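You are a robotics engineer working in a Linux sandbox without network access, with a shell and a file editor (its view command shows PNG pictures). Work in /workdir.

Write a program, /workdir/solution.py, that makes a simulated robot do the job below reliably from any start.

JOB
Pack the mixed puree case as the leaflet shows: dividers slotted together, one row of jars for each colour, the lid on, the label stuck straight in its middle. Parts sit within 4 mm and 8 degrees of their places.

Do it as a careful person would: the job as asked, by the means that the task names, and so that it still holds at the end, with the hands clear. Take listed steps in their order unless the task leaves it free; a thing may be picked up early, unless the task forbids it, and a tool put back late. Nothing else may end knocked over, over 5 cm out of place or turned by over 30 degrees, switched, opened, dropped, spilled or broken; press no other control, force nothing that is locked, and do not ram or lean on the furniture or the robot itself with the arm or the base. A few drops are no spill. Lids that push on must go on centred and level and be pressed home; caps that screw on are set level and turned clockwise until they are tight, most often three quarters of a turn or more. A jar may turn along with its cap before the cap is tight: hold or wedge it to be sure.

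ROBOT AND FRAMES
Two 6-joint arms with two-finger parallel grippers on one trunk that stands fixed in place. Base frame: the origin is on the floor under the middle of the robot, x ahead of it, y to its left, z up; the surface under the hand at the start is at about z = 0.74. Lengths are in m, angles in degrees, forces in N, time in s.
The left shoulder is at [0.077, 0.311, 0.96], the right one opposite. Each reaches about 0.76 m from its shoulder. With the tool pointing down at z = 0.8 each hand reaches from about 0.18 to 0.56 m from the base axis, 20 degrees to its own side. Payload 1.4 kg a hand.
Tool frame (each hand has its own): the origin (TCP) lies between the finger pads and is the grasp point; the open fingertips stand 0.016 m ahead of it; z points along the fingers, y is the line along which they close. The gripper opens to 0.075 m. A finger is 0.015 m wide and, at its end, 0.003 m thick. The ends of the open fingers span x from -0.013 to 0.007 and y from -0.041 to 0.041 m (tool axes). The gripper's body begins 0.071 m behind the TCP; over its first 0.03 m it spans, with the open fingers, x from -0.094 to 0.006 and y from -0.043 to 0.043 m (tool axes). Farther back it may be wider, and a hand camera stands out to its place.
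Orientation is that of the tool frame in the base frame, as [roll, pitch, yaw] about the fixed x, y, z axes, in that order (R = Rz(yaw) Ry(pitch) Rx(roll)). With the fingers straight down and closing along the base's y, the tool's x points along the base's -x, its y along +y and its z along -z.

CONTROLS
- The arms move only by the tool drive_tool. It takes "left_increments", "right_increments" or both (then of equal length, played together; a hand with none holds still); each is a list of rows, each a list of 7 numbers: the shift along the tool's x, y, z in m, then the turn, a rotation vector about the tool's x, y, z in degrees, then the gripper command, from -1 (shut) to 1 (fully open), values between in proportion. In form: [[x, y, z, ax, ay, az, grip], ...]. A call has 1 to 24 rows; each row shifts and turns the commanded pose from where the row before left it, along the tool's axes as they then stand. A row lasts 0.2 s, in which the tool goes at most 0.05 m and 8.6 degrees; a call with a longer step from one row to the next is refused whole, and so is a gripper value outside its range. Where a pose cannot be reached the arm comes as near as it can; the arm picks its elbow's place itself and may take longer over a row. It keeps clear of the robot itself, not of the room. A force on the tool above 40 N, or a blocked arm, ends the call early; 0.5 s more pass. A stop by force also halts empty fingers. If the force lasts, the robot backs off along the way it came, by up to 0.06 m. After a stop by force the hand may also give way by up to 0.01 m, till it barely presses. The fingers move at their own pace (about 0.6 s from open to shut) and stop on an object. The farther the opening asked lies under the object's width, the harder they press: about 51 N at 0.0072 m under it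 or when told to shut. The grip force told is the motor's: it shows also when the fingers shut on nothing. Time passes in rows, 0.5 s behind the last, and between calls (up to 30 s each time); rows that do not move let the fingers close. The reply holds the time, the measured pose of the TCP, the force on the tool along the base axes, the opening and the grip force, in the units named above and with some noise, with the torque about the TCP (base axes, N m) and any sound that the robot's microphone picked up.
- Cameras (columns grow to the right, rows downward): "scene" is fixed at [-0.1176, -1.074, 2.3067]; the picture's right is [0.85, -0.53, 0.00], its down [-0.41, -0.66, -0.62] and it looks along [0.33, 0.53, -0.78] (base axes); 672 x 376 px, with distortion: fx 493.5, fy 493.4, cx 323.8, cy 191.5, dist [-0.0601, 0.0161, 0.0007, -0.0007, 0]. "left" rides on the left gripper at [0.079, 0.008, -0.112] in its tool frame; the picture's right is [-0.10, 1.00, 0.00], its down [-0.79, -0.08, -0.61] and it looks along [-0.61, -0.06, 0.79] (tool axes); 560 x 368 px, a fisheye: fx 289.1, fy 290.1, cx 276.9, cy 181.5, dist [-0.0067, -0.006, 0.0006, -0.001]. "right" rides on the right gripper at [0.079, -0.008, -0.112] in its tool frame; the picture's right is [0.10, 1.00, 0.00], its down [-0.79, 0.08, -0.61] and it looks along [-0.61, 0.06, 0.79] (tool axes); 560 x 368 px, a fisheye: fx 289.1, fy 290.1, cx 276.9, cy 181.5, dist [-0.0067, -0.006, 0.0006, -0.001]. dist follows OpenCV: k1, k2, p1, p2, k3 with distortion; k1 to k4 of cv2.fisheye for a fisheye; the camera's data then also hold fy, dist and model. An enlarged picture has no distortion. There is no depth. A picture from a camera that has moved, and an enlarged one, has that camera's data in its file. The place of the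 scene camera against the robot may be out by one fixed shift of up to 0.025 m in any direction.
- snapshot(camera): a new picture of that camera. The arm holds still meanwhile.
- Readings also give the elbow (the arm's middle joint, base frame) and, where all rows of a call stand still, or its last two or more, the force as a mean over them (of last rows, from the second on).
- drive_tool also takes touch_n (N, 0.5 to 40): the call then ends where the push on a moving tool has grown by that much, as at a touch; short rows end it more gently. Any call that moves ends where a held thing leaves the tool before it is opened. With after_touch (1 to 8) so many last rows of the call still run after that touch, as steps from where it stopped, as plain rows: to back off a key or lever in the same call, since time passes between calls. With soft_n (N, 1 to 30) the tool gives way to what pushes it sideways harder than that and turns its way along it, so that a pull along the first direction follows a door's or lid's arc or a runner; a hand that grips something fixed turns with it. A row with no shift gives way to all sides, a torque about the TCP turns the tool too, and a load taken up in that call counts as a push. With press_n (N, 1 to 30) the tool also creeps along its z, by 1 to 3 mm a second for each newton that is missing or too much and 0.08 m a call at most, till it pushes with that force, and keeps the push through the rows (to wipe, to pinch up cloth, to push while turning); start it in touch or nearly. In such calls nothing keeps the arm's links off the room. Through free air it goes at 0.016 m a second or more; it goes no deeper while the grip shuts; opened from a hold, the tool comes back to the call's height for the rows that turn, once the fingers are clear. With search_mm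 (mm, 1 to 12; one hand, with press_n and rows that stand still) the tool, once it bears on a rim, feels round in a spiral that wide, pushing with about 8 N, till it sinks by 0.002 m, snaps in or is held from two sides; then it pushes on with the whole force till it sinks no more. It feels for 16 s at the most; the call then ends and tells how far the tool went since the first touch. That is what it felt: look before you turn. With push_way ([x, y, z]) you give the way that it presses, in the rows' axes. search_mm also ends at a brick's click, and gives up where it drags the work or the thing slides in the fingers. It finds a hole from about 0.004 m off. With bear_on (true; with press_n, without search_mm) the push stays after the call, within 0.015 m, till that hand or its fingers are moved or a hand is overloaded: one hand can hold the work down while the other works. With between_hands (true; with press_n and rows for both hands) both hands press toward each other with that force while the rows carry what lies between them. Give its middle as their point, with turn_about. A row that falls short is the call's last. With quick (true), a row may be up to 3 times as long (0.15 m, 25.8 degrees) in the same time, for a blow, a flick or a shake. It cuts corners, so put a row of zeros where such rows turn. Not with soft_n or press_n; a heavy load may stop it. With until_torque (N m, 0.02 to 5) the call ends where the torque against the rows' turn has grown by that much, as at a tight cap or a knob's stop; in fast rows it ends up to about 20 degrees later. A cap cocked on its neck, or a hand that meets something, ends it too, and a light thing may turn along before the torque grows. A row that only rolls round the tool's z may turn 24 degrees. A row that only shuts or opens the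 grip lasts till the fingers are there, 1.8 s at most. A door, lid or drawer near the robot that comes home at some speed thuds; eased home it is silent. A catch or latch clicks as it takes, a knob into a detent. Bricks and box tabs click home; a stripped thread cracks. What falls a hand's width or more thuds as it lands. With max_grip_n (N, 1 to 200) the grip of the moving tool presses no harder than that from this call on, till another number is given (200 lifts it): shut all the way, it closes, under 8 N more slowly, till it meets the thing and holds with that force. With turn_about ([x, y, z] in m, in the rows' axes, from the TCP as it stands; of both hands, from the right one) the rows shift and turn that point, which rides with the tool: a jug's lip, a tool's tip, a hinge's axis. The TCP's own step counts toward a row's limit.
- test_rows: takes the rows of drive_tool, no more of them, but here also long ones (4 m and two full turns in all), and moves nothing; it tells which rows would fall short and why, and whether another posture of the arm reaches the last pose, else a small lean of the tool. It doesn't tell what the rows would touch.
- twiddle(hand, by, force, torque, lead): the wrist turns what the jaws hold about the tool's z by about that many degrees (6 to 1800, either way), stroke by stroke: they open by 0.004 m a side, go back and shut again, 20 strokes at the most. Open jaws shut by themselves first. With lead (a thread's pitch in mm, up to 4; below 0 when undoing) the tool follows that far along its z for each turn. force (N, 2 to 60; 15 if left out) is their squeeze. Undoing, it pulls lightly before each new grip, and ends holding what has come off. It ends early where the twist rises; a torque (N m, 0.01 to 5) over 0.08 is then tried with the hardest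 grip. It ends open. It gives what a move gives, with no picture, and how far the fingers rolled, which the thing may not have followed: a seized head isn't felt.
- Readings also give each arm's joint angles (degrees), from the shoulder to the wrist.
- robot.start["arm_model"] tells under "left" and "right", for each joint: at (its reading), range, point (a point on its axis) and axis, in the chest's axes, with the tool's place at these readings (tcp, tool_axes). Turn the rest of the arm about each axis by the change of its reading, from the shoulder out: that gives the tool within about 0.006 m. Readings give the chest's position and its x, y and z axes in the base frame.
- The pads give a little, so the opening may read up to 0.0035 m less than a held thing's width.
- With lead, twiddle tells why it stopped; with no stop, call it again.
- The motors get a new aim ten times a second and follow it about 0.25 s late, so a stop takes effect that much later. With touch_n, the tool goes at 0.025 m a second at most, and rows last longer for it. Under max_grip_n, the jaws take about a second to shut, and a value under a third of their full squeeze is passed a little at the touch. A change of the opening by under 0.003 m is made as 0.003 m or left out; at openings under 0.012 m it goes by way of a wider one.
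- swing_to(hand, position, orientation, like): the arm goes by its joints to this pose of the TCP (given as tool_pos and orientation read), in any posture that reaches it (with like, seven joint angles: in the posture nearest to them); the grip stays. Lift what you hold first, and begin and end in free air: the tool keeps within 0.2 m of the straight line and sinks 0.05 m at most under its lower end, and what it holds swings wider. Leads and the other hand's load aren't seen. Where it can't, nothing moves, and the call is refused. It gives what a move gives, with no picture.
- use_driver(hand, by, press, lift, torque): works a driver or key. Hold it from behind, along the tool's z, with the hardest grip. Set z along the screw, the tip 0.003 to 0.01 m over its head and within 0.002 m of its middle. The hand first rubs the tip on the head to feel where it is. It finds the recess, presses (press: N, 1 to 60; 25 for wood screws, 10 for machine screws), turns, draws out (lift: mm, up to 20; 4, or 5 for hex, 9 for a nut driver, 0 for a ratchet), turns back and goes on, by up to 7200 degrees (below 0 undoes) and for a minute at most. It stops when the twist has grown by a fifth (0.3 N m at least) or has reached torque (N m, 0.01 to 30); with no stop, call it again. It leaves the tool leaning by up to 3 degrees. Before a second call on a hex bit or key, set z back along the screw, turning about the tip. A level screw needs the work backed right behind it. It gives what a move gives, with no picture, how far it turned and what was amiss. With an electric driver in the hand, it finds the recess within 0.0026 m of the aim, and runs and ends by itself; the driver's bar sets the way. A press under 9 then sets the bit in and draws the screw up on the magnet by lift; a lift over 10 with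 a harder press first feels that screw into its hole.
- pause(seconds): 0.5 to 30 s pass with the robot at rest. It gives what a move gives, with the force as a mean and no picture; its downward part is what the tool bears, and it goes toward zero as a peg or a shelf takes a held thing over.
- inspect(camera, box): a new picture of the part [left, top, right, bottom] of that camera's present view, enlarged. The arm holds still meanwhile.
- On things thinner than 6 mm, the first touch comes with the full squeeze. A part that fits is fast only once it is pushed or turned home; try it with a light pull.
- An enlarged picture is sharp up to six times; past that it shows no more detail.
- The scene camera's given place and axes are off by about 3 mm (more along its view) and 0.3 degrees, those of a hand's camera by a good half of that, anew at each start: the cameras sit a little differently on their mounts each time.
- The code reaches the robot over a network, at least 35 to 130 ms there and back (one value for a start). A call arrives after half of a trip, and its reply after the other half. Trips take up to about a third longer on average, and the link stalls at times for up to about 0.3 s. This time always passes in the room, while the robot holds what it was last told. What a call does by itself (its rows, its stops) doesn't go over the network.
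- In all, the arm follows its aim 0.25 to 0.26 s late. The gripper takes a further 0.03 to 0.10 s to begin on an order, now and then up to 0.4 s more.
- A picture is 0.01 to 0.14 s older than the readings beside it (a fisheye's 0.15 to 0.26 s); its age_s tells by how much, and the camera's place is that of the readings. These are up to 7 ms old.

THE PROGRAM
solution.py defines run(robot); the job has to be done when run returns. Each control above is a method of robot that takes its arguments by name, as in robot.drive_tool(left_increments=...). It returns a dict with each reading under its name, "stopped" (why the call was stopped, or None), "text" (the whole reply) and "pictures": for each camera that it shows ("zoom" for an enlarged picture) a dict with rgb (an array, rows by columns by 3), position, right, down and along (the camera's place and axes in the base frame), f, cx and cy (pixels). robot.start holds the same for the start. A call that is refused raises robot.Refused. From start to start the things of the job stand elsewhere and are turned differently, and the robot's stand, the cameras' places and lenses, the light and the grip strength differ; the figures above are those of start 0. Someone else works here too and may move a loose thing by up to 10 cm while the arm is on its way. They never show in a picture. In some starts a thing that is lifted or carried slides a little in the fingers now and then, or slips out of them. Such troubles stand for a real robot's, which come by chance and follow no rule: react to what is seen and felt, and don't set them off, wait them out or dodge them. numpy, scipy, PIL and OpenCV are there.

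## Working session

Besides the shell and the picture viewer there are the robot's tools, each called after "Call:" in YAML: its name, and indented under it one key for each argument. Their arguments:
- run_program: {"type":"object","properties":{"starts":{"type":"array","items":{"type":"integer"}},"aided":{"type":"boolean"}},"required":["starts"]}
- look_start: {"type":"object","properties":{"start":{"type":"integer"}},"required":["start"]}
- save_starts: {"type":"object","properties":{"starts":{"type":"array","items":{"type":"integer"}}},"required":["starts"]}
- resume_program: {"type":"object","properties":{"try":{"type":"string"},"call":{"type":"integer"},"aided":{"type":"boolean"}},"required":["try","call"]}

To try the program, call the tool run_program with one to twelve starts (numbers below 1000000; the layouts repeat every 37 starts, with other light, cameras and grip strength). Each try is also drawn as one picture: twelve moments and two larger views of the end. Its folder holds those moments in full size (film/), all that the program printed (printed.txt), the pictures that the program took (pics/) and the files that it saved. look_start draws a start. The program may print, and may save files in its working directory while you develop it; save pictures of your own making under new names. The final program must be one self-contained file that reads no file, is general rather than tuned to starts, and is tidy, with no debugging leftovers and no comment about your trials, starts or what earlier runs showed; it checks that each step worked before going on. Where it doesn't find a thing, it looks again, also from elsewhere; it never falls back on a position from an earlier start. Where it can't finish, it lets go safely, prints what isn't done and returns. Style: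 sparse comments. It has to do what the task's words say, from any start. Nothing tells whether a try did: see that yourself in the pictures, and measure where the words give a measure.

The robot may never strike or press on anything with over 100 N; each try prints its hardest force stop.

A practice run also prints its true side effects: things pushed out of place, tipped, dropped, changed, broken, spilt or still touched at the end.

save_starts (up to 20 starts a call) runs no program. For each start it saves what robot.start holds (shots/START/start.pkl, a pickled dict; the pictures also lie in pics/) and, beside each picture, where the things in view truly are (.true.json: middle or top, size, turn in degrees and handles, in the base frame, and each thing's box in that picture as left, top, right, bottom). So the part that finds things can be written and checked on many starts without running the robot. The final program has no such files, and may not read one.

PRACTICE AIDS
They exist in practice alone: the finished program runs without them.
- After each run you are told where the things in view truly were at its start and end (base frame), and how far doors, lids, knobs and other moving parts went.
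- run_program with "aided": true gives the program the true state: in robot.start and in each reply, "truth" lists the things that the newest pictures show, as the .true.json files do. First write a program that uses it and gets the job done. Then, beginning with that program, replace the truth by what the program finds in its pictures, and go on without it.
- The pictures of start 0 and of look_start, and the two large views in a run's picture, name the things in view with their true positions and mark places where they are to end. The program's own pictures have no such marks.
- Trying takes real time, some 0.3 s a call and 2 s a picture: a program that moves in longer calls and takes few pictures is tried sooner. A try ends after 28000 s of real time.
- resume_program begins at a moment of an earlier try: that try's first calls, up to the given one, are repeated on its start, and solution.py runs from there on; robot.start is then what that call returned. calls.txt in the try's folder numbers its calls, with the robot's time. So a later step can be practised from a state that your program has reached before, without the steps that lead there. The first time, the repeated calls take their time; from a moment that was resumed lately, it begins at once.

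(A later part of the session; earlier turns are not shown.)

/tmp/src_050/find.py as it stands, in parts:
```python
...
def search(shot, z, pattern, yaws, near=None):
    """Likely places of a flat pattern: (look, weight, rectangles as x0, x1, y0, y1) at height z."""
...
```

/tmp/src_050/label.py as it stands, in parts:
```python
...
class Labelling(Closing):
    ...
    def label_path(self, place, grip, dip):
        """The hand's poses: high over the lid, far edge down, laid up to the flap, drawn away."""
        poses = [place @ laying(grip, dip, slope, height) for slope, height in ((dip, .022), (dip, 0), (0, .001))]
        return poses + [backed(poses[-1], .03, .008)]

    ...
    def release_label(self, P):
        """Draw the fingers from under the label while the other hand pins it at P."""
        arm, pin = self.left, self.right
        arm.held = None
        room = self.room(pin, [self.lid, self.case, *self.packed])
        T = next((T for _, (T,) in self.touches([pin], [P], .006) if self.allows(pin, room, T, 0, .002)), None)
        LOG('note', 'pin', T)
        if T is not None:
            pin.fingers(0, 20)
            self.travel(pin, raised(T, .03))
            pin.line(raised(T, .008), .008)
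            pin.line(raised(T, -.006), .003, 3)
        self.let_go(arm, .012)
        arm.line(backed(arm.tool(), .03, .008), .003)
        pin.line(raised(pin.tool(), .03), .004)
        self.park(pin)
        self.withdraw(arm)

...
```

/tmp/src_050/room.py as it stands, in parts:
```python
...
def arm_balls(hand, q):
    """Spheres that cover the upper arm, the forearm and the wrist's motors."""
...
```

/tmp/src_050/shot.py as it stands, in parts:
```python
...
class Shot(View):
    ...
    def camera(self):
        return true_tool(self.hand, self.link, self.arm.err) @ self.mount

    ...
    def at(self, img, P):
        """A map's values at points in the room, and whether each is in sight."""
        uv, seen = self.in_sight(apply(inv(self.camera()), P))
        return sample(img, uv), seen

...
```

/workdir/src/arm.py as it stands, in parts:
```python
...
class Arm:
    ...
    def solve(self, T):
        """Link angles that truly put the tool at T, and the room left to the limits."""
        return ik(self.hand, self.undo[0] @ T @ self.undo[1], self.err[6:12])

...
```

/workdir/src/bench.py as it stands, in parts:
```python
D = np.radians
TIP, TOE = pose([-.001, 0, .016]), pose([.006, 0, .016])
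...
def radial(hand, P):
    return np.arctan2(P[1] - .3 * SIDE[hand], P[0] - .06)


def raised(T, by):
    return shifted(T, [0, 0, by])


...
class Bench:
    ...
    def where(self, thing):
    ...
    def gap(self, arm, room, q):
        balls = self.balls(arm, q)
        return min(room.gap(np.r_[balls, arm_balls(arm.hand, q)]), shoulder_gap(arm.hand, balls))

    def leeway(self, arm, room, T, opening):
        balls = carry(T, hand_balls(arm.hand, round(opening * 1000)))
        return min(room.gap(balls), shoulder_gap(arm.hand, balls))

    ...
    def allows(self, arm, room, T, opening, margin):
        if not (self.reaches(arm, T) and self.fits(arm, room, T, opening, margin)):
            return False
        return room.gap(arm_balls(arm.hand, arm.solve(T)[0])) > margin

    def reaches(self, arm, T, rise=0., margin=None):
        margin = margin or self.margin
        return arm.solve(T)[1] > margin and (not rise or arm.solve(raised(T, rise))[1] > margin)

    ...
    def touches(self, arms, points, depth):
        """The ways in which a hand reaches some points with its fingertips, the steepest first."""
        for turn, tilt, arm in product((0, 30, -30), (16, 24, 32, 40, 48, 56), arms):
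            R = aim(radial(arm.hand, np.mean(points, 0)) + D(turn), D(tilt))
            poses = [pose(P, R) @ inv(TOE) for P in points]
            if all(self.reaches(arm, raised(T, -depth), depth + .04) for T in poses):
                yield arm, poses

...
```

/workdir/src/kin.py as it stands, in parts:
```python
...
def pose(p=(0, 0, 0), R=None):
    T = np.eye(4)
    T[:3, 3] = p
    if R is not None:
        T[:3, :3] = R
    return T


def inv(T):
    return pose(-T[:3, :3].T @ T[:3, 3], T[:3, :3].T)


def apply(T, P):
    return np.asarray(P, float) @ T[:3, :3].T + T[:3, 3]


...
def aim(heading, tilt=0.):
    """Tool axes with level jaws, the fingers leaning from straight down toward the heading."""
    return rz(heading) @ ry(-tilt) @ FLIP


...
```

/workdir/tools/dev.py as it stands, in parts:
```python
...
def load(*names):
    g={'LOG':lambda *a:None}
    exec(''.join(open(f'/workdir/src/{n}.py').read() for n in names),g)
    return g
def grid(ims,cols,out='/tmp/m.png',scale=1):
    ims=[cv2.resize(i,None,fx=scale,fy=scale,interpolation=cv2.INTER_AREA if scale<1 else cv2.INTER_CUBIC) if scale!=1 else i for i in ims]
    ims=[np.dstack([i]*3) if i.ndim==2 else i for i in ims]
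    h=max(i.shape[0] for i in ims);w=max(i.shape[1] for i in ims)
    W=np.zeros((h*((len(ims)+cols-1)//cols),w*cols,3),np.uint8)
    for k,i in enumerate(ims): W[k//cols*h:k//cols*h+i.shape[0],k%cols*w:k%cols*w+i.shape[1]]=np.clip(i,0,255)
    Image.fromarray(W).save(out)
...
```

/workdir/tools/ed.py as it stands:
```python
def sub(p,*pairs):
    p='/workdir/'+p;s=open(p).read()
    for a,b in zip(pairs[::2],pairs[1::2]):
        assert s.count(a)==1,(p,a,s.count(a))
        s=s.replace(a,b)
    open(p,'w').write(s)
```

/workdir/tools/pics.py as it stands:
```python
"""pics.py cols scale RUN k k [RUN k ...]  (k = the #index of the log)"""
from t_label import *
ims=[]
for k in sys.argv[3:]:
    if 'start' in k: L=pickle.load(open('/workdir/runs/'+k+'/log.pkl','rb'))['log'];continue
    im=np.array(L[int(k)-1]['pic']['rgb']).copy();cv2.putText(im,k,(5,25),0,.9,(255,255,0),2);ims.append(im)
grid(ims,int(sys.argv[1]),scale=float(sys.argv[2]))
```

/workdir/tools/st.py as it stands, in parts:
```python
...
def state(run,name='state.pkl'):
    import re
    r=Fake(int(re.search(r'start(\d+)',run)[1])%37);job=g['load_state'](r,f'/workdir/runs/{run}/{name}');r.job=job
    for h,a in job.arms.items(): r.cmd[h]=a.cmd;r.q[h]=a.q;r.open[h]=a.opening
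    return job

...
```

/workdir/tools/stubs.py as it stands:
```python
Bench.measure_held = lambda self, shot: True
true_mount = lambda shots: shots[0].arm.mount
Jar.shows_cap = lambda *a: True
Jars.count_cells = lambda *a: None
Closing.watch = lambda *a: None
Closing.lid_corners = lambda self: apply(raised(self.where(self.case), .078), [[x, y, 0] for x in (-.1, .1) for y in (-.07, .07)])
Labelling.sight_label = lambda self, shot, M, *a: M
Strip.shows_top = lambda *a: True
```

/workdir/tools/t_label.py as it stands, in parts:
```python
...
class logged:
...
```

```bash
cd /workdir; for s in 14 1 6 7 16 18; do echo "== $s"; grep -E " (note|stopped|clear|laid) " runs/051_start$s/log.txt | cut -c1-170 | grep -v "note caught" | head -40; done
```

```text
== 14
#19/45 note slide right (0.4031 -0.0551 0.7400|[ 0.  0. 92.]) (0.4332 -0.0551 0.7400|[  0.    0.  115.9]) (-0.0024 0.0860 0.0779|[180.   5. 180.])
#55/343 note trouble the purple jar 3 is not where it was
#137/886 note strain 1.801
#137/886 note lid plan (0.4497 -0.4813 0.7694|[ 0.   0.  10.8]) [30. 90. 12. 12.]
#146/945 note label plan (0.5853 0.3557 0.8165|[  0.    0.  -97.5]) -1 [-8. 90. 29.]
#156/1016 note pin (0.4512 -0.0522 0.8343|[-180.    16.  -117.7])
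#157/1034 laid (0.0015 0.0016 0.0007|[0.8 0.2 0. ])
#158/1089 laid (0.0014 0.0015 0.0006|[0.7 0.1 0.1])
== 1
#50/325 note trouble the purple jar 4 is not where it was
#134/839 note strain 1.687
#134/839 note lid plan (0.4701 -0.5095 0.7699|[0.  0.  4.1]) [-30.  90.  24.  18.]
#144/909 note label plan (0.5269 0.2847 0.8159|[  0.    0.  -87.2]) 1 [16. 90. 29.]
#154/955 note pin (0.4817 -0.1704 0.8343|[-180.    16.  -162.9])
#155/969 laid (0.0003 -0.0008 0.0005|[-0.5  0.6  0.2])
#156/1024 laid (0.0003 -0.0008 0.0006|[-0.5  0.8  0.2])
== 6
#19/45 note slide right (0.4433 -0.0780 0.7400|[ 0.   0.  95.8]) (0.4284 -0.0481 0.7400|[  0.    0.  119.8]) (0.1165 0.0396 0.0736|[180.  40.  90.])
#121/835 note strain 1.585
#121/835 note lid plan (0.5108 -0.5020 0.7692|[0.  0.  5.2]) [30. 90. 12. 12.]
#129/880 note label plan (0.6196 0.2899 0.8159|[  0.    0.  -83.8]) -1 [-8. 90. 29.]
#139/948 note pin None
#143/970 note trouble the label is not seen on the lid
#145/979 note trouble the label is not seen in the hand
#145/981 stopped left a pose is out of reach
#145/981 note trouble a pose is out of reach
#149/996 note trouble the label is not seen on the lid
#151/1005 note trouble the label is not seen in the hand
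#151/1007 stopped left a pose is out of reach
#151/1007 note trouble a pose is out of reach
#155/1022 note trouble the label is not seen on the lid
== 7
#19/45 note slide right (0.3486 -0.0608 0.7400|[0.  0.  3.4]) (0.3490 -0.0304 0.7400|[  0.    0.  -20.6]) (-0.0024 -0.0860 0.0779|[180.   5. 180.])
#51/299 note lost purple jar 3 stopped in row 10 (left hand): the held thing left the tool; the commanded pose is now the measured one
#51/299 stopped left the purple jar 3 slipped out
#51/299 note trouble the purple jar 3 slipped out
#83/467 note trouble a purple jar is not to be seen
#97/502 note trouble a purple jar is not to be seen
#111/536 note trouble a purple jar is not to be seen
#131/582 note trouble a purple jar is not to be seen
#151/628 note trouble a purple jar is not to be seen
#171/674 note trouble a purple jar is not to be seen
#191/720 note trouble a purple jar is not to be seen
== 16
#18/43 clear green jar 4 [350.  25. 740.]
#25/66 note slide right (0.4966 -0.1294 0.7400|[ 0.   0.  94.4]) (0.5413 -0.1293 0.7400|[ 0.   0.  70.3]) (-0.0111 0.0860 0.0736|[180.  40. 180.])
#115/740 note trouble the orange jar 3 is not where it was
#149/920 note strain 1.489
#149/920 note lid plan (0.5139 -0.4232 0.7704|[ 0.   0.  20.6]) [15. 90. 42. 12.]
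#152/942 note trouble the case is not seen under the lid
#162/998 note label plan (0.6691 0.2282 0.8161|[  0.    0.  -74.2]) -1 [ -8. -90.  29.]
#172/1044 note pin (0.5630 -0.1394 0.8346|[-180.    24.  -162.3])
#173/1058 laid (0.0001 -0.0009 0.0005|[0.8 0.7 0.2])
#174/1113 laid (0.0001 -0.0010 0.0005|[0.8 0.7 0.2])
== 18
#44/277 note trouble the purple jar 2 is not where it was
#132/856 note strain 1.276
#132/856 note lid plan (0.5351 -0.5059 0.7687|[0.  0.  8.7]) [-30.  90.  18.  12.]
#141/916 note label plan (0.7046 0.2873 0.8147|[  0.    0.  -73.7]) -1 [  8. -90.  29.]
#151/979 note pin (0.4469 -0.0696 0.8347|[-180.    16.  -149.2])
#152/992 laid (0.0006 0.0005 0.0007|[-1.   1.7  0.1])
#153/1047 laid (0.0007 0.0005 0.0005|[-0.7  0.8  0.2])
```

```bash
cd /workdir/tools; python pics.py 3 0.8 051_start6 139 140 143 144 145 146; cat st.py; grep -n "^#1[34][0-9]/9[4-8]" ../runs/051_start6/log.txt | grep -v " text" | cut -c1-200 | head -40
```

```text
"state(run, file): a Job from a saved state, on the kinematic mock"
from sim import *
import sim
dbg=open('/workdir/src/dbg.py').read()
g['pickle']=pickle
exec(dbg[dbg.index('def load_state'):dbg.index('_run = run')],g)
def state(run,name='state.pkl'):
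    import re
    r=Fake(int(re.search(r'start(\d+)',run)[1])%37);job=g['load_state'](r,f'/workdir/runs/{run}/{name}');r.job=job
    for h,a in job.arms.items(): r.cmd[h]=a.cmd;r.q[h]=a.q;r.open[h]=a.opening
    return job

Bench.picture=lambda self,arm:Pic(arm)
Bench.check=lambda *a,**k:True
exec(open('/workdir/tools/stubs.py').read(),g)
786:#138/942 sight n93/97 odd0.4 d[-0.6 -0.  -0.3] [ 0.  0. -0.] n37/37 odd0.4 d[0.8 0.4 1.5] [-2.2 -0.   0.3] (0.0006 0.0384 0.0000|[-2.2 -0.   0.3])
787:#138/942 lay 0 [ 0.7 -1.7  0. ] [-0.3  0.2  0.7]
788:#139/948 sight n94/97 odd1.2 d[-1.2  0.5 -0.3] [0.1 0.1 0.2] n37/37 odd0.4 d[ 0.1 -0.9  1. ] [-1.5 -0.  -0.2] (0.0002 0.0371 0.0000|[-1.5 -0.  -0.2])
789:#139/948 lay 0 [ 0.5 -2.2  0. ] [-0.5  0.8 -1.3]
790:#139/948 note pin None
791:#140/962 check right lid n146/146 odd1.6 d[-1.8  1.  -0.2] [ 0.1  0.1 -0. ]
792:#140/962 sight n146/146 odd0.6 d[-0.6  0.4 -0. ] [ 0.1  0.  -0. ] None
793:#141/964 check right lid n139/139 odd0.6 d[ 0.4  0.2 -0. ] [ 0.  -0.   0.1]
794:#141/964 sight n139/139 odd0.4 d[ 0.2  0.1 -0. ] [ 0.  -0.   0.1] None
795:#142/966 check right lid n139/139 odd0.6 d[-0.4  0.2 -0.1] [0.1 0.  0. ]
796:#142/966 sight n139/139 odd0.4 d[-0.2  0.1 -0.1] [0.1 0.  0. ] None
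797:#143/969 spot left label None 0.2384 (0.6400 0.2980 0.8150|[  0.   0. -84.])
798:#143/969 spot left label None 0.2065 (0.5620 0.2200 0.8150|[  0.   0. -54.])
799:#143/969 spot left label None 0.1743 (0.6700 0.1960 0.8150|[  0.   0. -90.])
800:#143/969 spot left label None 0.1696 (0.5680 0.3760 0.8150|[   0.    0. -126.])
801:#143/969 spot left label None 0.1628 (0.5500 0.2410 0.8150|[  0.   0. -60.])
802:#143/970 note trouble the label is not seen on the lid
803:#143/970 state 1
804:#143/972 state 1
805:#144/977 check right lid n127/127 odd0.4 d[-0.7  0.4  0.2] [ 0.  0. -0.]
806:#145/979 sight n126/126 odd0.2 d[-0.   0.   0.1] [ 0. -0.  0.] None
807:#145/979 note trouble the label is not seen in the hand
808:#145/979 state 1
810:#145/981 stopped left a pose is out of reach
811:#145/981 note trouble a pose is out of reach
812:#145/981 state 1
813:#146/988 check right lid n144/144 odd0.8 d[-0.5 -0.5  0.3] [-0.  0. -0.]
814:#146/988 sight n144/144 odd0.4 d[-0.2 -0.2  0.2] [-0.  0. -0.] None
```

View /tmp/m.png

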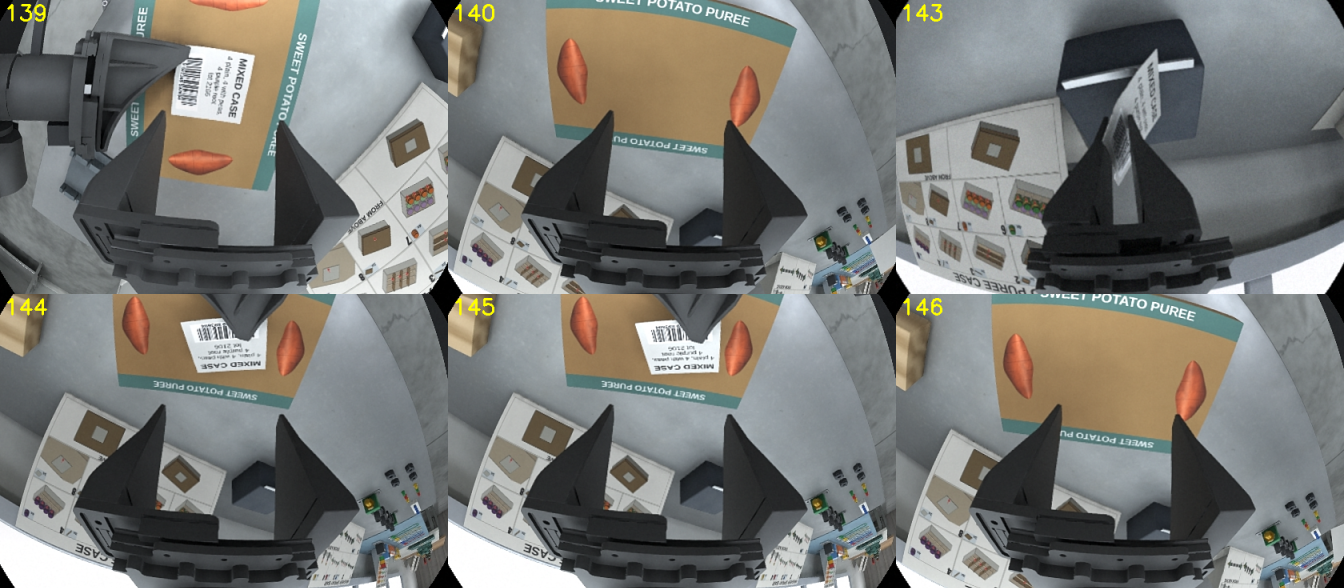

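```bash
cd /workdir/tools; ls ../runs/051_start6/ | grep state | tr '\n' ' '; cat stubs.py; cat > t_tmp.py <<'EOF'
from st import *
import glob,re
fs=sorted(glob.glob('/workdir/runs/051_start6/state_*.pkl'),key=lambda f:int(re.search(r'_(\d+)\.pkl',f)[1]))
f=[f for f in fs if 885<int(re.search(r'_(\d+)\.pkl',f)[1])<948][0]
job=state('051_start6',f.split('/')[-1])
arm,pin=job.left,job.right
place=job.where(job.lid)@job.label_turn
path=job.label_path(place,inv(arm.in_hand),job.label_dip)
arm.q=arm.solve(path[2])[0];arm.held=None
room=job.room(pin,[job.lid,job.case,*job.packed])
for p in [(0,.022),(.02,.022),(-.02,.022),(0,.03),(.02,.01)]:
    P=apply(place,[*p,0]);print(p)
    for turn in (-90,-60,-30,0,30,60,90):
        row=[]
        for tilt in (8,16,24,32,40,48,56):
            T=pose(P,aim(radial('right',P)+D(turn),D(tilt)))@inv(TOE)
            row.append('%5.0f'%(min(job.leeway(pin,room,T,0),room.gap(arm_balls('right',pin.solve(T)[0])))*1e3) if job.reaches(pin,raised(T,-.006),.046) else '    .')
        print(turn,*row)
EOF
OMP_NUM_THREADS=1 timeout 200 python t_tmp.py
```

```text
state.pkl state_0.pkl state_1005.pkl state_1007.pkl state_108.pkl state_154.pkl state_198.pkl state_242.pkl state_286.pkl state_325.pkl state_370.pkl state_415.pkl state_456.pkl state_501.pkl state_545.pkl state_589.pkl state_641.pkl state_698.pkl state_746.pkl state_789.pkl state_829.pkl state_874.pkl state_895.pkl state_970.pkl state_972.pkl state_979.pkl state_981.pkl state_996.pkl state_998.pkl Bench.measure_held = lambda self, shot: True
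true_mount = lambda shots: shots[0].arm.mount
Jar.shows_cap = lambda *a: True
Jars.count_cells = lambda *a: None
Closing.watch = lambda *a: None
Closing.lid_corners = lambda self: apply(raised(self.where(self.case), .078), [[x, y, 0] for x in (-.1, .1) for y in (-.07, .07)])
Labelling.sight_label = lambda self, shot, M, *a: M
Strip.shows_top = lambda *a: True
(0, 0.022)
-90    33    29    22     8   -10     .     .
-60    22    17    11    -3    -9   -10   -28
-30    -2   -21   -36   -31   -30   -32   -57
0    -4   -23   -38   -42   -44   -37   -56
30    13    -1    -7    -4    -4    -5    -9
60    21    33    32    27    24    22    23
90    26    27    28    28    29     .     .
(0.02, 0.022)
-90    39    33    26    15    -3     .     .
-60    19    10     6     7    -1    -0   -19
-30    -1   -18   -31   -38   -37   -43   -52
0    -2   -21   -35   -36   -39   -40   -48
30    18     8     5     9     9     8    -6
60    25    38    33    29    24    23    23
90    30    35    36    37    35     .     .
(-0.02, 0.022)
-90    27    24    15     1   -17     .     .
-60    22    22     4    -9   -13   -18   -36
-30    -3   -18   -25   -24   -22   -38   -63
0    -3   -19   -32   -48   -51   -43   -61
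30    11    -6   -18   -16   -15   -15   -14
60    14    27    27    26    23    21    22
90    20    24    24    25    24     .     .
(0, 0.03)
-90    27    22    14    -0     .     .     .
-60    21    22    18     4    -1    -7   -26
-30     3   -17   -36   -32   -33   -31   -52
0     1   -19   -40   -36   -39   -38   -49
30    10     4    -3    -1     0    -0    -3
60    14    34    40    35    32    30    30
90    19    24    26    27     .     .     .
(0.02, 0.01)
-90    30    29    25    25     9     .     .
-60    10     1    -2    -4   -11    -7   -25
-30    -7   -22   -26   -34   -33   -34   -59
0    -8   -24   -28   -38   -37   -34   -55
30    10     2     2     7     2    -3   -13
60    32    26    21    17    13    12    11
90    24    26    27    28    29     .     .
```

```bash
cd /workdir/tools; cat > e1.py <<'EOF'
from ed import sub
sub('src/bench.py', "product((0, 30, -30), (16, 24, 32, 40, 48, 56), arms)", "product((0, 30, -30, 60, -60, 90, -90), (16, 24, 32, 40, 48, 56), arms)")
sub('src/label.py', """        T = next((T for _, (T,) in self.touches([pin], [P], .006) if self.allows(pin, room, T, 0, .002)), None)
""", """        ways = [T for _, (T,) in self.touches([pin], [P], .006)]
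        T = next((T for margin in (.012, .002) for T in ways if self.allows(pin, room, T, 0, margin)), None)
""")
EOF
python e1.py; cat pics.py t_label.py | head -60; grep -n "^#\(5[0-9]\|6[0-9]\)/" ../runs/051_start7/log.txt | grep -v " text\|sink" | awk '{print $1,$2,$3}' | uniq | tr '\n' ' ' | cut -c1-1500;  python pics.py 3 0.8 051_start7 59 60 62 050_start17 70 73 048_start14 64 65 71
```

```text
"""pics.py cols scale RUN k k [RUN k ...]  (k = the #index of the log)"""
from t_label import *
ims=[]
for k in sys.argv[3:]:
    if 'start' in k: L=pickle.load(open('/workdir/runs/'+k+'/log.pkl','rb'))['log'];continue
    im=np.array(L[int(k)-1]['pic']['rgb']).copy();cv2.putText(im,k,(5,25),0,.9,(255,255,0),2);ims.append(im)
grid(ims,int(sys.argv[1]),scale=float(sys.argv[2]))
from dev import *
g=load('kin','view','track','shot','arm','world','find','models','room');globals().update(g)
class logged:
    def __init__(s,path): s.L=pickle.load(open(path if '/' in path else f'/workdir/runs/{path}/log.pkl','rb'))['log']
    def __len__(s): return len(s.L)
    def __getitem__(s,k):
        if isinstance(k,slice): return (s[i] for i in range(*k.indices(len(s.L))))
        e=s.L[k];a=FakeArm(e['hand'],e['mount']);a.opening=e['opening'];a.q=e['link'].copy();a.err=e['err'][:18]
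        if len(e['err'])>18: a.q+=e['err'][18:]*(a.q-[0,.4,1.4,1.,1.57,0])
        t=Shot(e['pic'],a);t.e=e;return t
def top(s,c,z,half=.08,res=.0004):
    x,y=np.meshgrid(np.arange(half,-half,-res),np.arange(half,-half,-res),indexing='ij')
    P=np.stack([x+c[0],y+c[1],0*x+z],-1);v,seen=s.at(s.raw.astype(np.float32),P);return v*(.3+.7*seen[...,None])
if __name__=='__main__':
    ims=[]
    import re
    for st in (3,0,13):
        S=logged(f'/workdir/runs/015_start{st}/log.pkl')
        c=[float(v) for v in re.search(r'label \S+ \((\S+) (\S+)',open(f'/workdir/runs/015_start{st}/log.txt').read()).groups()]
        print(st,len(S),c)
        ims+=[top(s,c,.815,.08,.0006) for s in S[-4:]]
    grid(ims,4)
318:#50/295 check left 319:#50/296 on cap 320:#50/297 width 0.0443 322:#51/299 note lost 323:#51/299 stopped left 324:#51/299 note trouble 325:#51/299 state 14 326:#52/304 check right 327:#53/306 check right 328:#59/321 check left 329:#60/323 check left 330:#65/335 cap purple 331:#65/335 cap purple 332:#65/335 cap purple 333:#65/335 cap purple 334:#65/335 cap purple 335:#65/335 cap purple 336:#65/335 cap purple 337:#65/335 cap purple 338:#65/335 cap purple 339:#65/335 cap purple 340:#65/335 cap purple 341:#65/335 cap green 342:#65/335 cap green 343:#65/335 cap green 344:#65/335 cap green 345:#65/335 cap green 346:#65/335 cap green 347:#65/335 cap green 348:#65/335 cap green 349:#65/335 cap green 350:#65/335 cap green 351:#65/335 cap green 352:#65/335 cap green 353:#65/335 cap green 354:#65/335 cap green 355:#65/335 cap green 356:#65/335 cap orange 357:#65/335 cap orange 358:#65/335 cap orange 359:#65/335 cap orange 360:#65/335 cap orange 361:#65/335 cap orange 362:#65/335 cap orange 363:#65/335 cap orange 364:#65/335 cap orange 365:#65/335 cap orange 366:#65/335 cap orange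 367:#65/335 cap orange 368:#65/335 cap orange 369:#65/335 cap orange 370:#65/335 cap orange 371:#65/335 cap orange 372:#65/335 check left 373:#65/335 check left 374:#65/335 check left 375:#65/335 check left 376:#65/335 check left 377:#65/335 check right 378:#65/335 check right 379:#65/335 check right 380:#65/335 check left 381:#65/335 check left 382:#65/335 check right 383:#65/335 check left 384:#65/335 che
```

View /tmp/m.png

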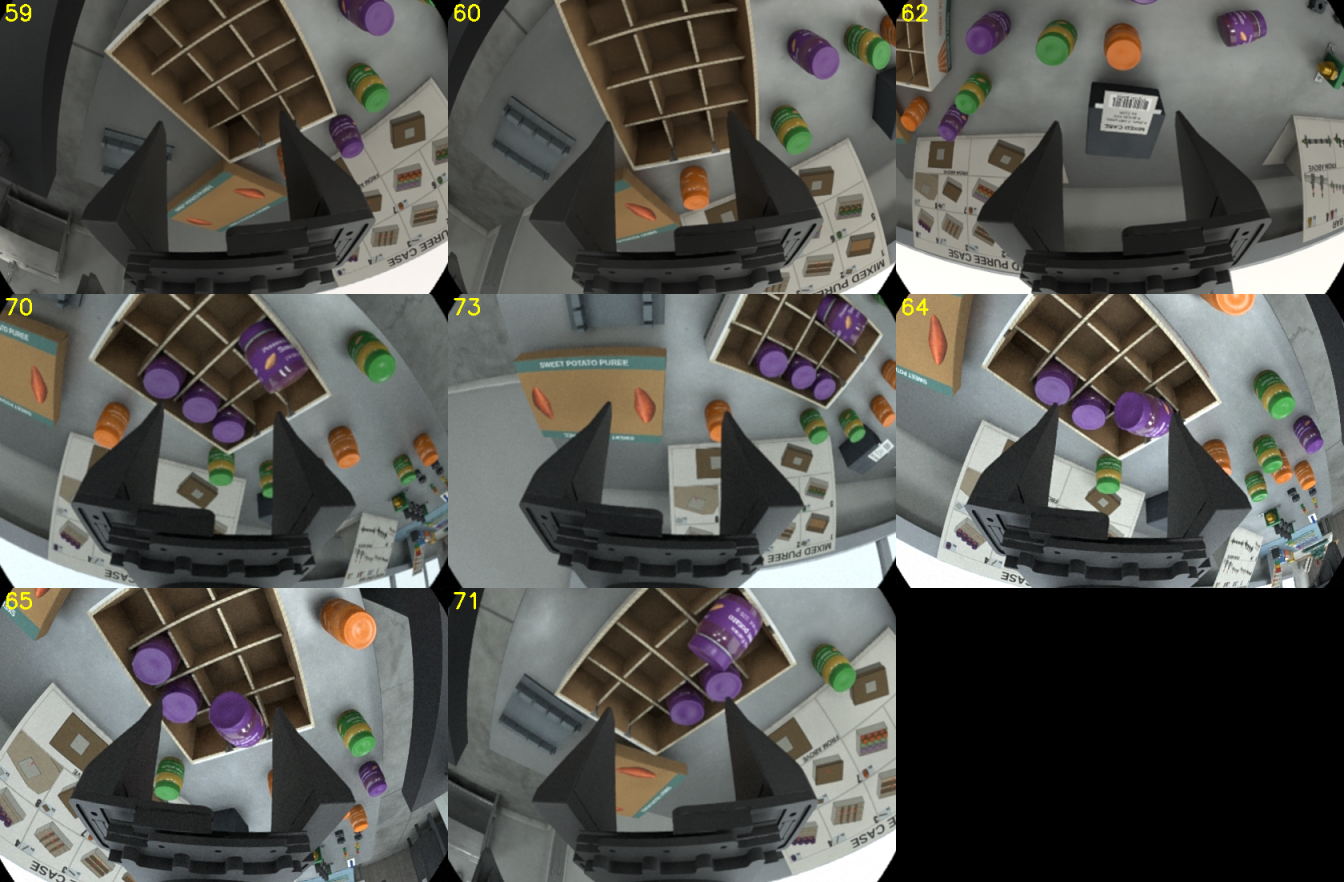

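```bash
cd /workdir/runs; for d in $(ls -d 0[3-5]*_start*); do n=$(tail -1 $d/log.txt 2>/dev/null | grep -o "^#[0-9]*/[0-9]*" | cut -d/ -f2); f=$(head -1 $d/log.txt 2>/dev/null| grep -o "^#[0-9]*/[0-9]*" | cut -d/ -f2); l=$(grep " note lost" $d/log.txt 2>/dev/null | awk '{print $1,$4,$5,$6}' | tr '\n' ';'); [ "${f:-999}" -lt 20 ] && echo -n "$d($n) $l | "; done; echo; cd ../tools; python - <<'EOF'
from t_label import *
S=logged('051_start7')
for k in (59,61,62,63): print(k,S[k-1].hand)
ims=[]
import cv2
def crop(run,k,u,v,h=45):
    im=np.array(logged(run)[k-1].raw)[max(v-h,0):v+h,max(u-h,0):u+h];return cv2.resize(im,(360,360),interpolation=cv2.INTER_CUBIC)
ims=[crop('051_start7',62,432,45),crop('051_start7',60,520,60),crop('051_start7',60,305,235),crop('050_start17',70,345,75),crop('048_start14',71,345,55),crop('048_start14',65,300,160)]
grid(ims,3)
EOF
```

```text
043_start0(985)  | 043_start1()  | 043_start12(989)  | 043_start2(1107) #64/466 purple jar 2; | 043_start4(1122)  | 043_start5(1018)  | 043_start6()  | 043_start7() #80/576 green jar 3; | 048_start10(1006) #168/1006 lid stopped in; | 048_start13()  | 048_start14(729) #63/397 purple jar 1; | 048_start8(1032)  | 049_start10(769)  | 049_start11(1043)  | 049_start13() #45/284 short strip 3; | 049_start15(696) #70/432 purple jar 4; | 050_start10(977)  | 050_start14(1337) #87/601 green jar 1; | 050_start17(672) #69/418 purple jar 3; | 050_start19(1079)  | 051_start1(1024)  | 051_start14(1089)  | 051_start16(1113)  | 051_start18(1047)  | 051_start6(1022)  | 051_start7(720) #51/299 purple jar 3; | 
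59 left
61 left
62 left
63 left
```

View /tmp/m.png

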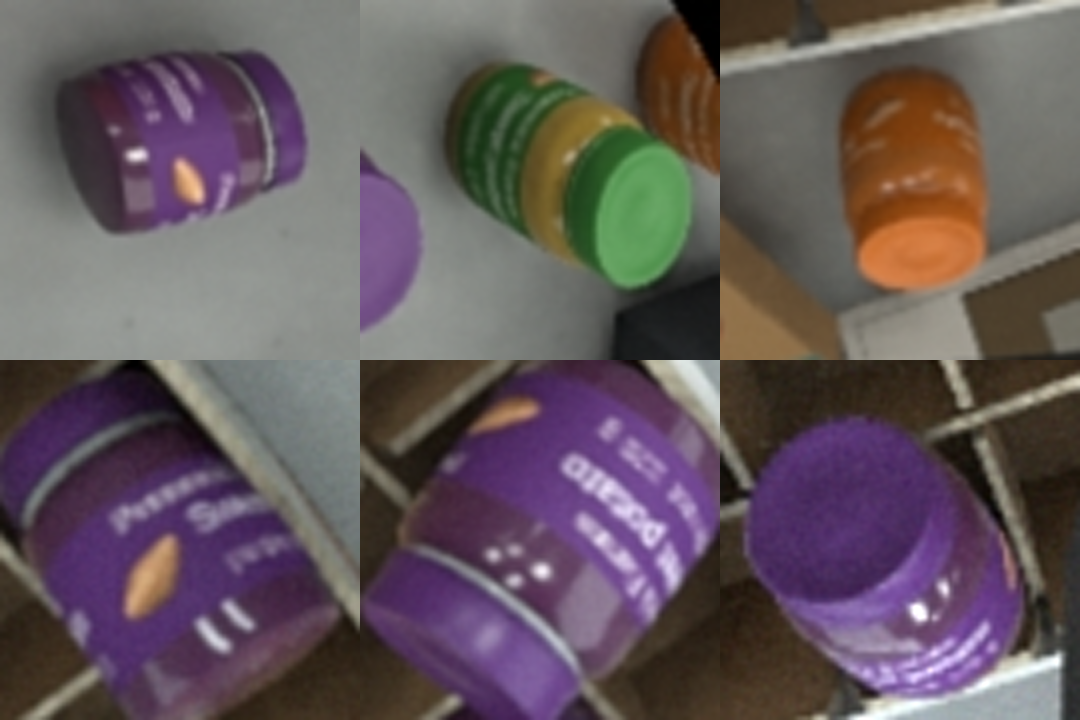

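```bash
cd /workdir/tools; cat dev.py | head -50; cat ../src/dbg.py; python - <<'EOF'
from t_label import *
S=logged('051_start7')
s=S[59]
def px(s,u,v): return np.round([s.rg[v,u],s.gb[v,u]],2)
print('green cap',px(s,543,69),'yellow',px(s,528,55),px(s,526,62),'label',px(s,511,48),'base',px(s,500,45),'card',px(s,200,60),px(s,260,20),'lid',px(s,230,260))
s=S[61];print('purple puree',px(s,415,45),px(s,408,45),px(s,446,45),'label',px(s,430,38))
e=S.L[61];print(e.keys());L=pickle.load(open('/workdir/runs/051_start7/log.pkl','rb'));print(L.keys());print(e.get('truth')[:2])
EOF
```

```text
import sys,pickle,json,glob
import numpy as np,cv2
from PIL import Image
np.set_printoptions(precision=3,suppress=True,linewidth=200)
def load(*names):
    g={'LOG':lambda *a:None}
    exec(''.join(open(f'/workdir/src/{n}.py').read() for n in names),g)
    return g
def grid(ims,cols,out='/tmp/m.png',scale=1):
    ims=[cv2.resize(i,None,fx=scale,fy=scale,interpolation=cv2.INTER_AREA if scale<1 else cv2.INTER_CUBIC) if scale!=1 else i for i in ims]
    ims=[np.dstack([i]*3) if i.ndim==2 else i for i in ims]
    h=max(i.shape[0] for i in ims);w=max(i.shape[1] for i in ims)
    W=np.zeros((h*((len(ims)+cols-1)//cols),w*cols,3),np.uint8)
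    for k,i in enumerate(ims): W[k//cols*h:k//cols*h+i.shape[0],k%cols*w:k%cols*w+i.shape[1]]=np.clip(i,0,255)
    Image.fromarray(W).save(out)
def dots(im,uv,col=(255,0,255),s=1):
    for u,v in np.asarray(uv).reshape(-1,2):
        u=int(round((u+.5)*s-.5));v=int(round((v+.5)*s-.5))
        if 0<=u<im.shape[1] and 0<=v<im.shape[0]: im[v:v+2,u:u+2]=col
    return im
class FakeArm:
    def __init__(s,hand,mount): s.hand,s.mount,s.err,s.q,s.play,s.opening=hand,mount,np.zeros(18),np.zeros(6),np.zeros(6),.075
    def link(s): return s.q
    def tool(s):
        T=np.eye(4);T[2,3]=50;return T
    @property
    def partner(s):
        p=FakeArm('left' if s.hand=='right' else 'right',None);p.q=np.array([2.5 if p.hand=='left' else -2.5,0,1.5,1.5,1.5,0]);return p
    def moved_to(s,q): pass
    told_mount=np.eye(4)
def shots(g,path):
    L=pickle.load(open(path,'rb'));arms={};out=[]
    for e in L['log']:
        a=arms.setdefault(e['hand'],FakeArm(e['hand'],e['mount']));a.opening=e['opening'];a.q=e['link']
        s=g['Shot'](e['pic'],a);s.tag=e['tag'];out.append(s)
    return arms,out,L.get('truth')


import pickle, traceback
np.set_printoptions(precision=1, suppress=True, linewidth=200)
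SHOTS = []
CALLS = [0]
class Counted:
    def __init__(s, robot): s._r = robot; s.start = robot.start; s.Refused = robot.Refused
    def __getattr__(s, k):
        f = getattr(s._r, k)
        def g(**kw):
            r = f(**kw); CALLS[0] += 1
            return r
        return g
def LOG(*a):
    out = []
    if a[0] == 'text' and not a[1]: return
    if a[0] == 'job': globals()['JOB'] = a[1]; return
    if a[0] == 'state': save_state(a[1], 'state_%d.pkl' % CALLS[0]); a = ('state', len(a[1].undone()))
    for x in a:
        if isinstance(x, dict): out.append('n%d/%d odd%.1f d%s %s' % (x['count'], x['seen'].sum(), x['odd'], x['shift'][:3] * 1e3, np.degrees(x['shift'][3:])))
        elif isinstance(x, np.ndarray) and x.shape == (4, 4): out.append('(%.4f %.4f %.4f|%s)' % (*x[:3, 3], Rot.from_matrix(x[:3, :3]).as_euler('xyz', degrees=True)))
        elif isinstance(x, tuple): out.append('(' + ' '.join('%.3g' % v for v in x) + ')')
        elif isinstance(x, (float, np.floating)): out.append('%.4g' % x)
        else: out.append(str(x))
    if a[0] == 'check' and a[3] is None or a[0] == 'way': return
    with open('log.txt', 'a') as f: f.write('#%d/%d ' % (len(SHOTS), CALLS[0]) + ' '.join(out) + '\n')
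def _picture(self, arm):
    reply = self.robot.snapshot(camera=arm.hand)
    q0 = arm.q.copy()
    s = Shot(reply['pictures'][arm.hand], arm)
    SHOTS.append(dict(q0=q0, q=arm.q.copy(), tag='', truth=reply.get('truth'), tool=arm.tool(), in_hand=arm.in_hand, hand=arm.hand, pic=s.pic, opening=arm.opening, link=s.link, mount=arm.mount, err=arm.err.copy(),
                      held={h: (a.held.name, a.tool() @ a.in_hand) for h, a in self.arms.items() if a.held},
                      things={t.name: self.where(t) for t in self.standing + list(self.packed)}))
    return s
Bench.picture = _picture
MOVES = []
_follow = Arm.follow
def _f(self, path, *a, **k):
    q0, way = self.q.copy(), self.way.copy()
    _follow(self, path, *a, **k)
    MOVES.append(dict(hand=self.hand, k=len(SHOTS), n=len(path), q0=q0, way0=way, way=self.way.copy(), q=self.q.copy(), want=path[-1] - self.play, cmd=ik(self.hand, self.cmd)[0], w=self.held.weight if self.held else 0, bias=self.bias.copy(), fr=self.friction.copy()))
Arm.follow = _f
_init = Shot.__init__
def _shot(self, pic, arm):
    _init(self, pic, arm); self.pic = pic
Shot.__init__ = _shot
def save_state(job, path):
    n = lambda t: t and t.name
    arms = {h: {k: (n(v) if k == 'held' else v) for k, v in vars(a).items() if k not in ('robot', 'first', 'partner')} for h, a in job.arms.items()}
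    pickle.dump(dict(arms=arms, cal=(job.cal.slots, job.cal.x, job.cal.P), standing=[n(t) for t in job.standing], rack=[n(t) for t in job.rack.strips],
                     packed={n(t): T for t, T in job.packed.items()}, rest={k: v for k, v in vars(job).items() if isinstance(v, (np.ndarray, float, int))}), open(path, 'wb'))
def load_state(robot, path):
    S = pickle.load(open(path, 'rb'))
    def init(a, robot, hand): a.robot = robot; a.first = None; vars(a).update(S['arms'][hand]); a.correct(a.err)
    Arm.__init__ = init
    job = Job(robot); job.jars = [Jar(c, i) for c in Jar.HUES for i in range(4)]
    by = {t.name: t for t in job.jars + job.strips + [job.case, job.rack, job.lid, job.label]}; by[None] = None
    job.cal.slots, job.cal.x, job.cal.P = S['cal']; vars(job).update(S['rest'])
    if job.lid_on: job.lid.z = job.lid.level = .818
    job.standing = [by[n] for n in S['standing']]; job.rack.strips = [by[n] for n in S['rack']]; job.packed = {by[n]: T for n, T in S['packed'].items()}
    for a in job.arms.values(): a.held = by[a.held]
    return job
_run = run
def run(robot):
    try: _run(Counted(robot))
    except Exception: LOG(traceback.format_exc()); print(traceback.format_exc().splitlines()[-1][:150])
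    if 'JOB' in globals(): save_state(JOB, 'state.pkl')
    pickle.dump(dict(log=SHOTS, moves=MOVES, truth=robot.start.get('truth')), open('log.pkl', 'wb'))
green cap [-0.43  0.43] yellow [-0.48  0.61] [-0.58  0.64] label [-0.38  0.46] base [-0.41  0.6 ] card [0.23 0.27] [0.24 0.24] lid [0.55 0.27]
purple puree [ 0.27 -0.22] [ 0.1  -0.08] [ 0.29 -0.35] label [ 0.43 -0.53]
dict_keys(['q0', 'q', 'tag', 'truth', 'tool', 'in_hand', 'hand', 'pic', 'opening', 'link', 'mount', 'err', 'held', 'things'])
dict_keys(['log', 'moves', 'truth'])
[{'name': 'puree case', 'centre': [0.355, -0.035, 0.777], 'size': [0.241, 0.176, 0.075], 'yaw': 160.0, 'tilt': 0, 'foot_top_z': [0.74, 0.815]}, {'name': 'long divider strip', 'centre': [0.346, -0.062, 0.77], 'size': [0.23, 0.003, 0.048], 'yaw': -20.0, 'tilt': 0, 'foot_top_z': [0.745, 0.794]}]
```

```bash
cd /workdir/tools; cat > t_tmp.py <<'EOF'
from t_label import *
for run in ('051_start7','051_start1','050_start17','051_start16'):
    S=logged(run);out={}
    for k in range(40,60):
        s=S[k];eye=s.camera()[:3,3]
        for name,T in s.e['things'].items():
            if 'jar' in name and abs(T[2,3]-.74)<.001:
                d=eye-T[:3,3];h=np.hypot(*d[:2])
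                if h/d[2]<.6 or np.linalg.norm(d)>.35: continue
                for z,r in ((.061,.022),(.044,.0255),(.025,.0255),(.005,.0255)):
                    P=T[:3,3]+[*d[:2]/h*r,z]
                    (a,seen),(b,_)=s.at(s.rg,P[None]),s.at(s.gb,P[None])
                    if seen[0]: out.setdefault((name.split()[0],z),[]).append((a[0],b[0]))
    print(run,*[f'{k[0][0]}{k[1]*1e3:.0f}:{np.round(np.median(v,0),2)}' for k,v in sorted(out.items())])
for run,k in (('051_start7',62),('050_start17',70),('048_start14',64),('049_start15',75)):
    S=logged(run)
    for j in range(k,k+12):
        t=[t for t in (S.L[j-1]['truth'] or []) if t['name']=='puree jar' and t['tilt']>5]
        if t: print(run,j,t);break
EOF
python t_tmp.py
```

```text
051_start7 g5:[0.15 0.48] g25:[-0.12  0.48] g44:[0.17 0.55] g61:[-0.62  0.68] o5:[0.43 0.39] o25:[0.35 0.31] o44:[0.53 0.69] o61:[0.65 1.  ] p5:[ 0.11 -0.1 ] p25:[ 0.17 -0.21] p44:[ 0.41 -0.3 ] p61:[ 0.53 -0.66]
051_start1 g5:[0.15 0.42] g25:[-0.53  0.55] g44:[0.2  0.68] g61:[-0.62  0.7 ] o5:[0.46 0.5 ] o25:[0.26 0.22] o44:[0.53 0.68] o61:[0.66 1.06] p5:[ 0.26 -0.22] p25:[ 0.29 -0.37] p44:[ 0.4  -0.33] p61:[ 0.53 -0.68]
050_start17 g5:[0.12 0.2 ] g25:[-0.06  0.27] g44:[0.2 0.6] g61:[-0.58  0.66] o5:[0.39 0.29] o25:[0.38 0.33] o44:[0.51 0.6 ] o61:[0.63 0.96] p5:[ 0.15 -0.15] p25:[ 0.33 -0.28] p44:[ 0.34 -0.3 ] p61:[ 0.47 -0.65]
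051_start16 g5:[0.29 0.45] g25:[0.06 0.38] g44:[0.24 0.72] g61:[-0.55  0.67] o5:[0.34 0.26] o25:[0.49 0.68] o44:[0.52 0.67] o61:[0.62 0.86] p5:[ 0.18 -0.11] p25:[0.21 0.05] p44:[ 0.33 -0.27] p61:[ 0.48 -0.66]
051_start7 62 [{'name': 'puree jar', 'centre': [0.433, 0.51, 0.765], 'size': [0.052, 0.051, 0.068], 'yaw': -158.0, 'tilt': 91, 'foot_top_z': [0.731, 0.799]}]
050_start17 71 [{'name': 'puree jar', 'centre': [0.411, -0.082, 0.807], 'size': [0.052, 0.051, 0.068], 'yaw': -173.0, 'tilt': 135, 'foot_top_z': [0.759, 0.856]}]
049_start15 75 [{'name': 'puree jar', 'centre': [0.581, 0.2, 0.765], 'size': [0.052, 0.051, 0.068], 'yaw': 81.0, 'tilt': 91, 'foot_top_z': [0.739, 0.791]}]
```

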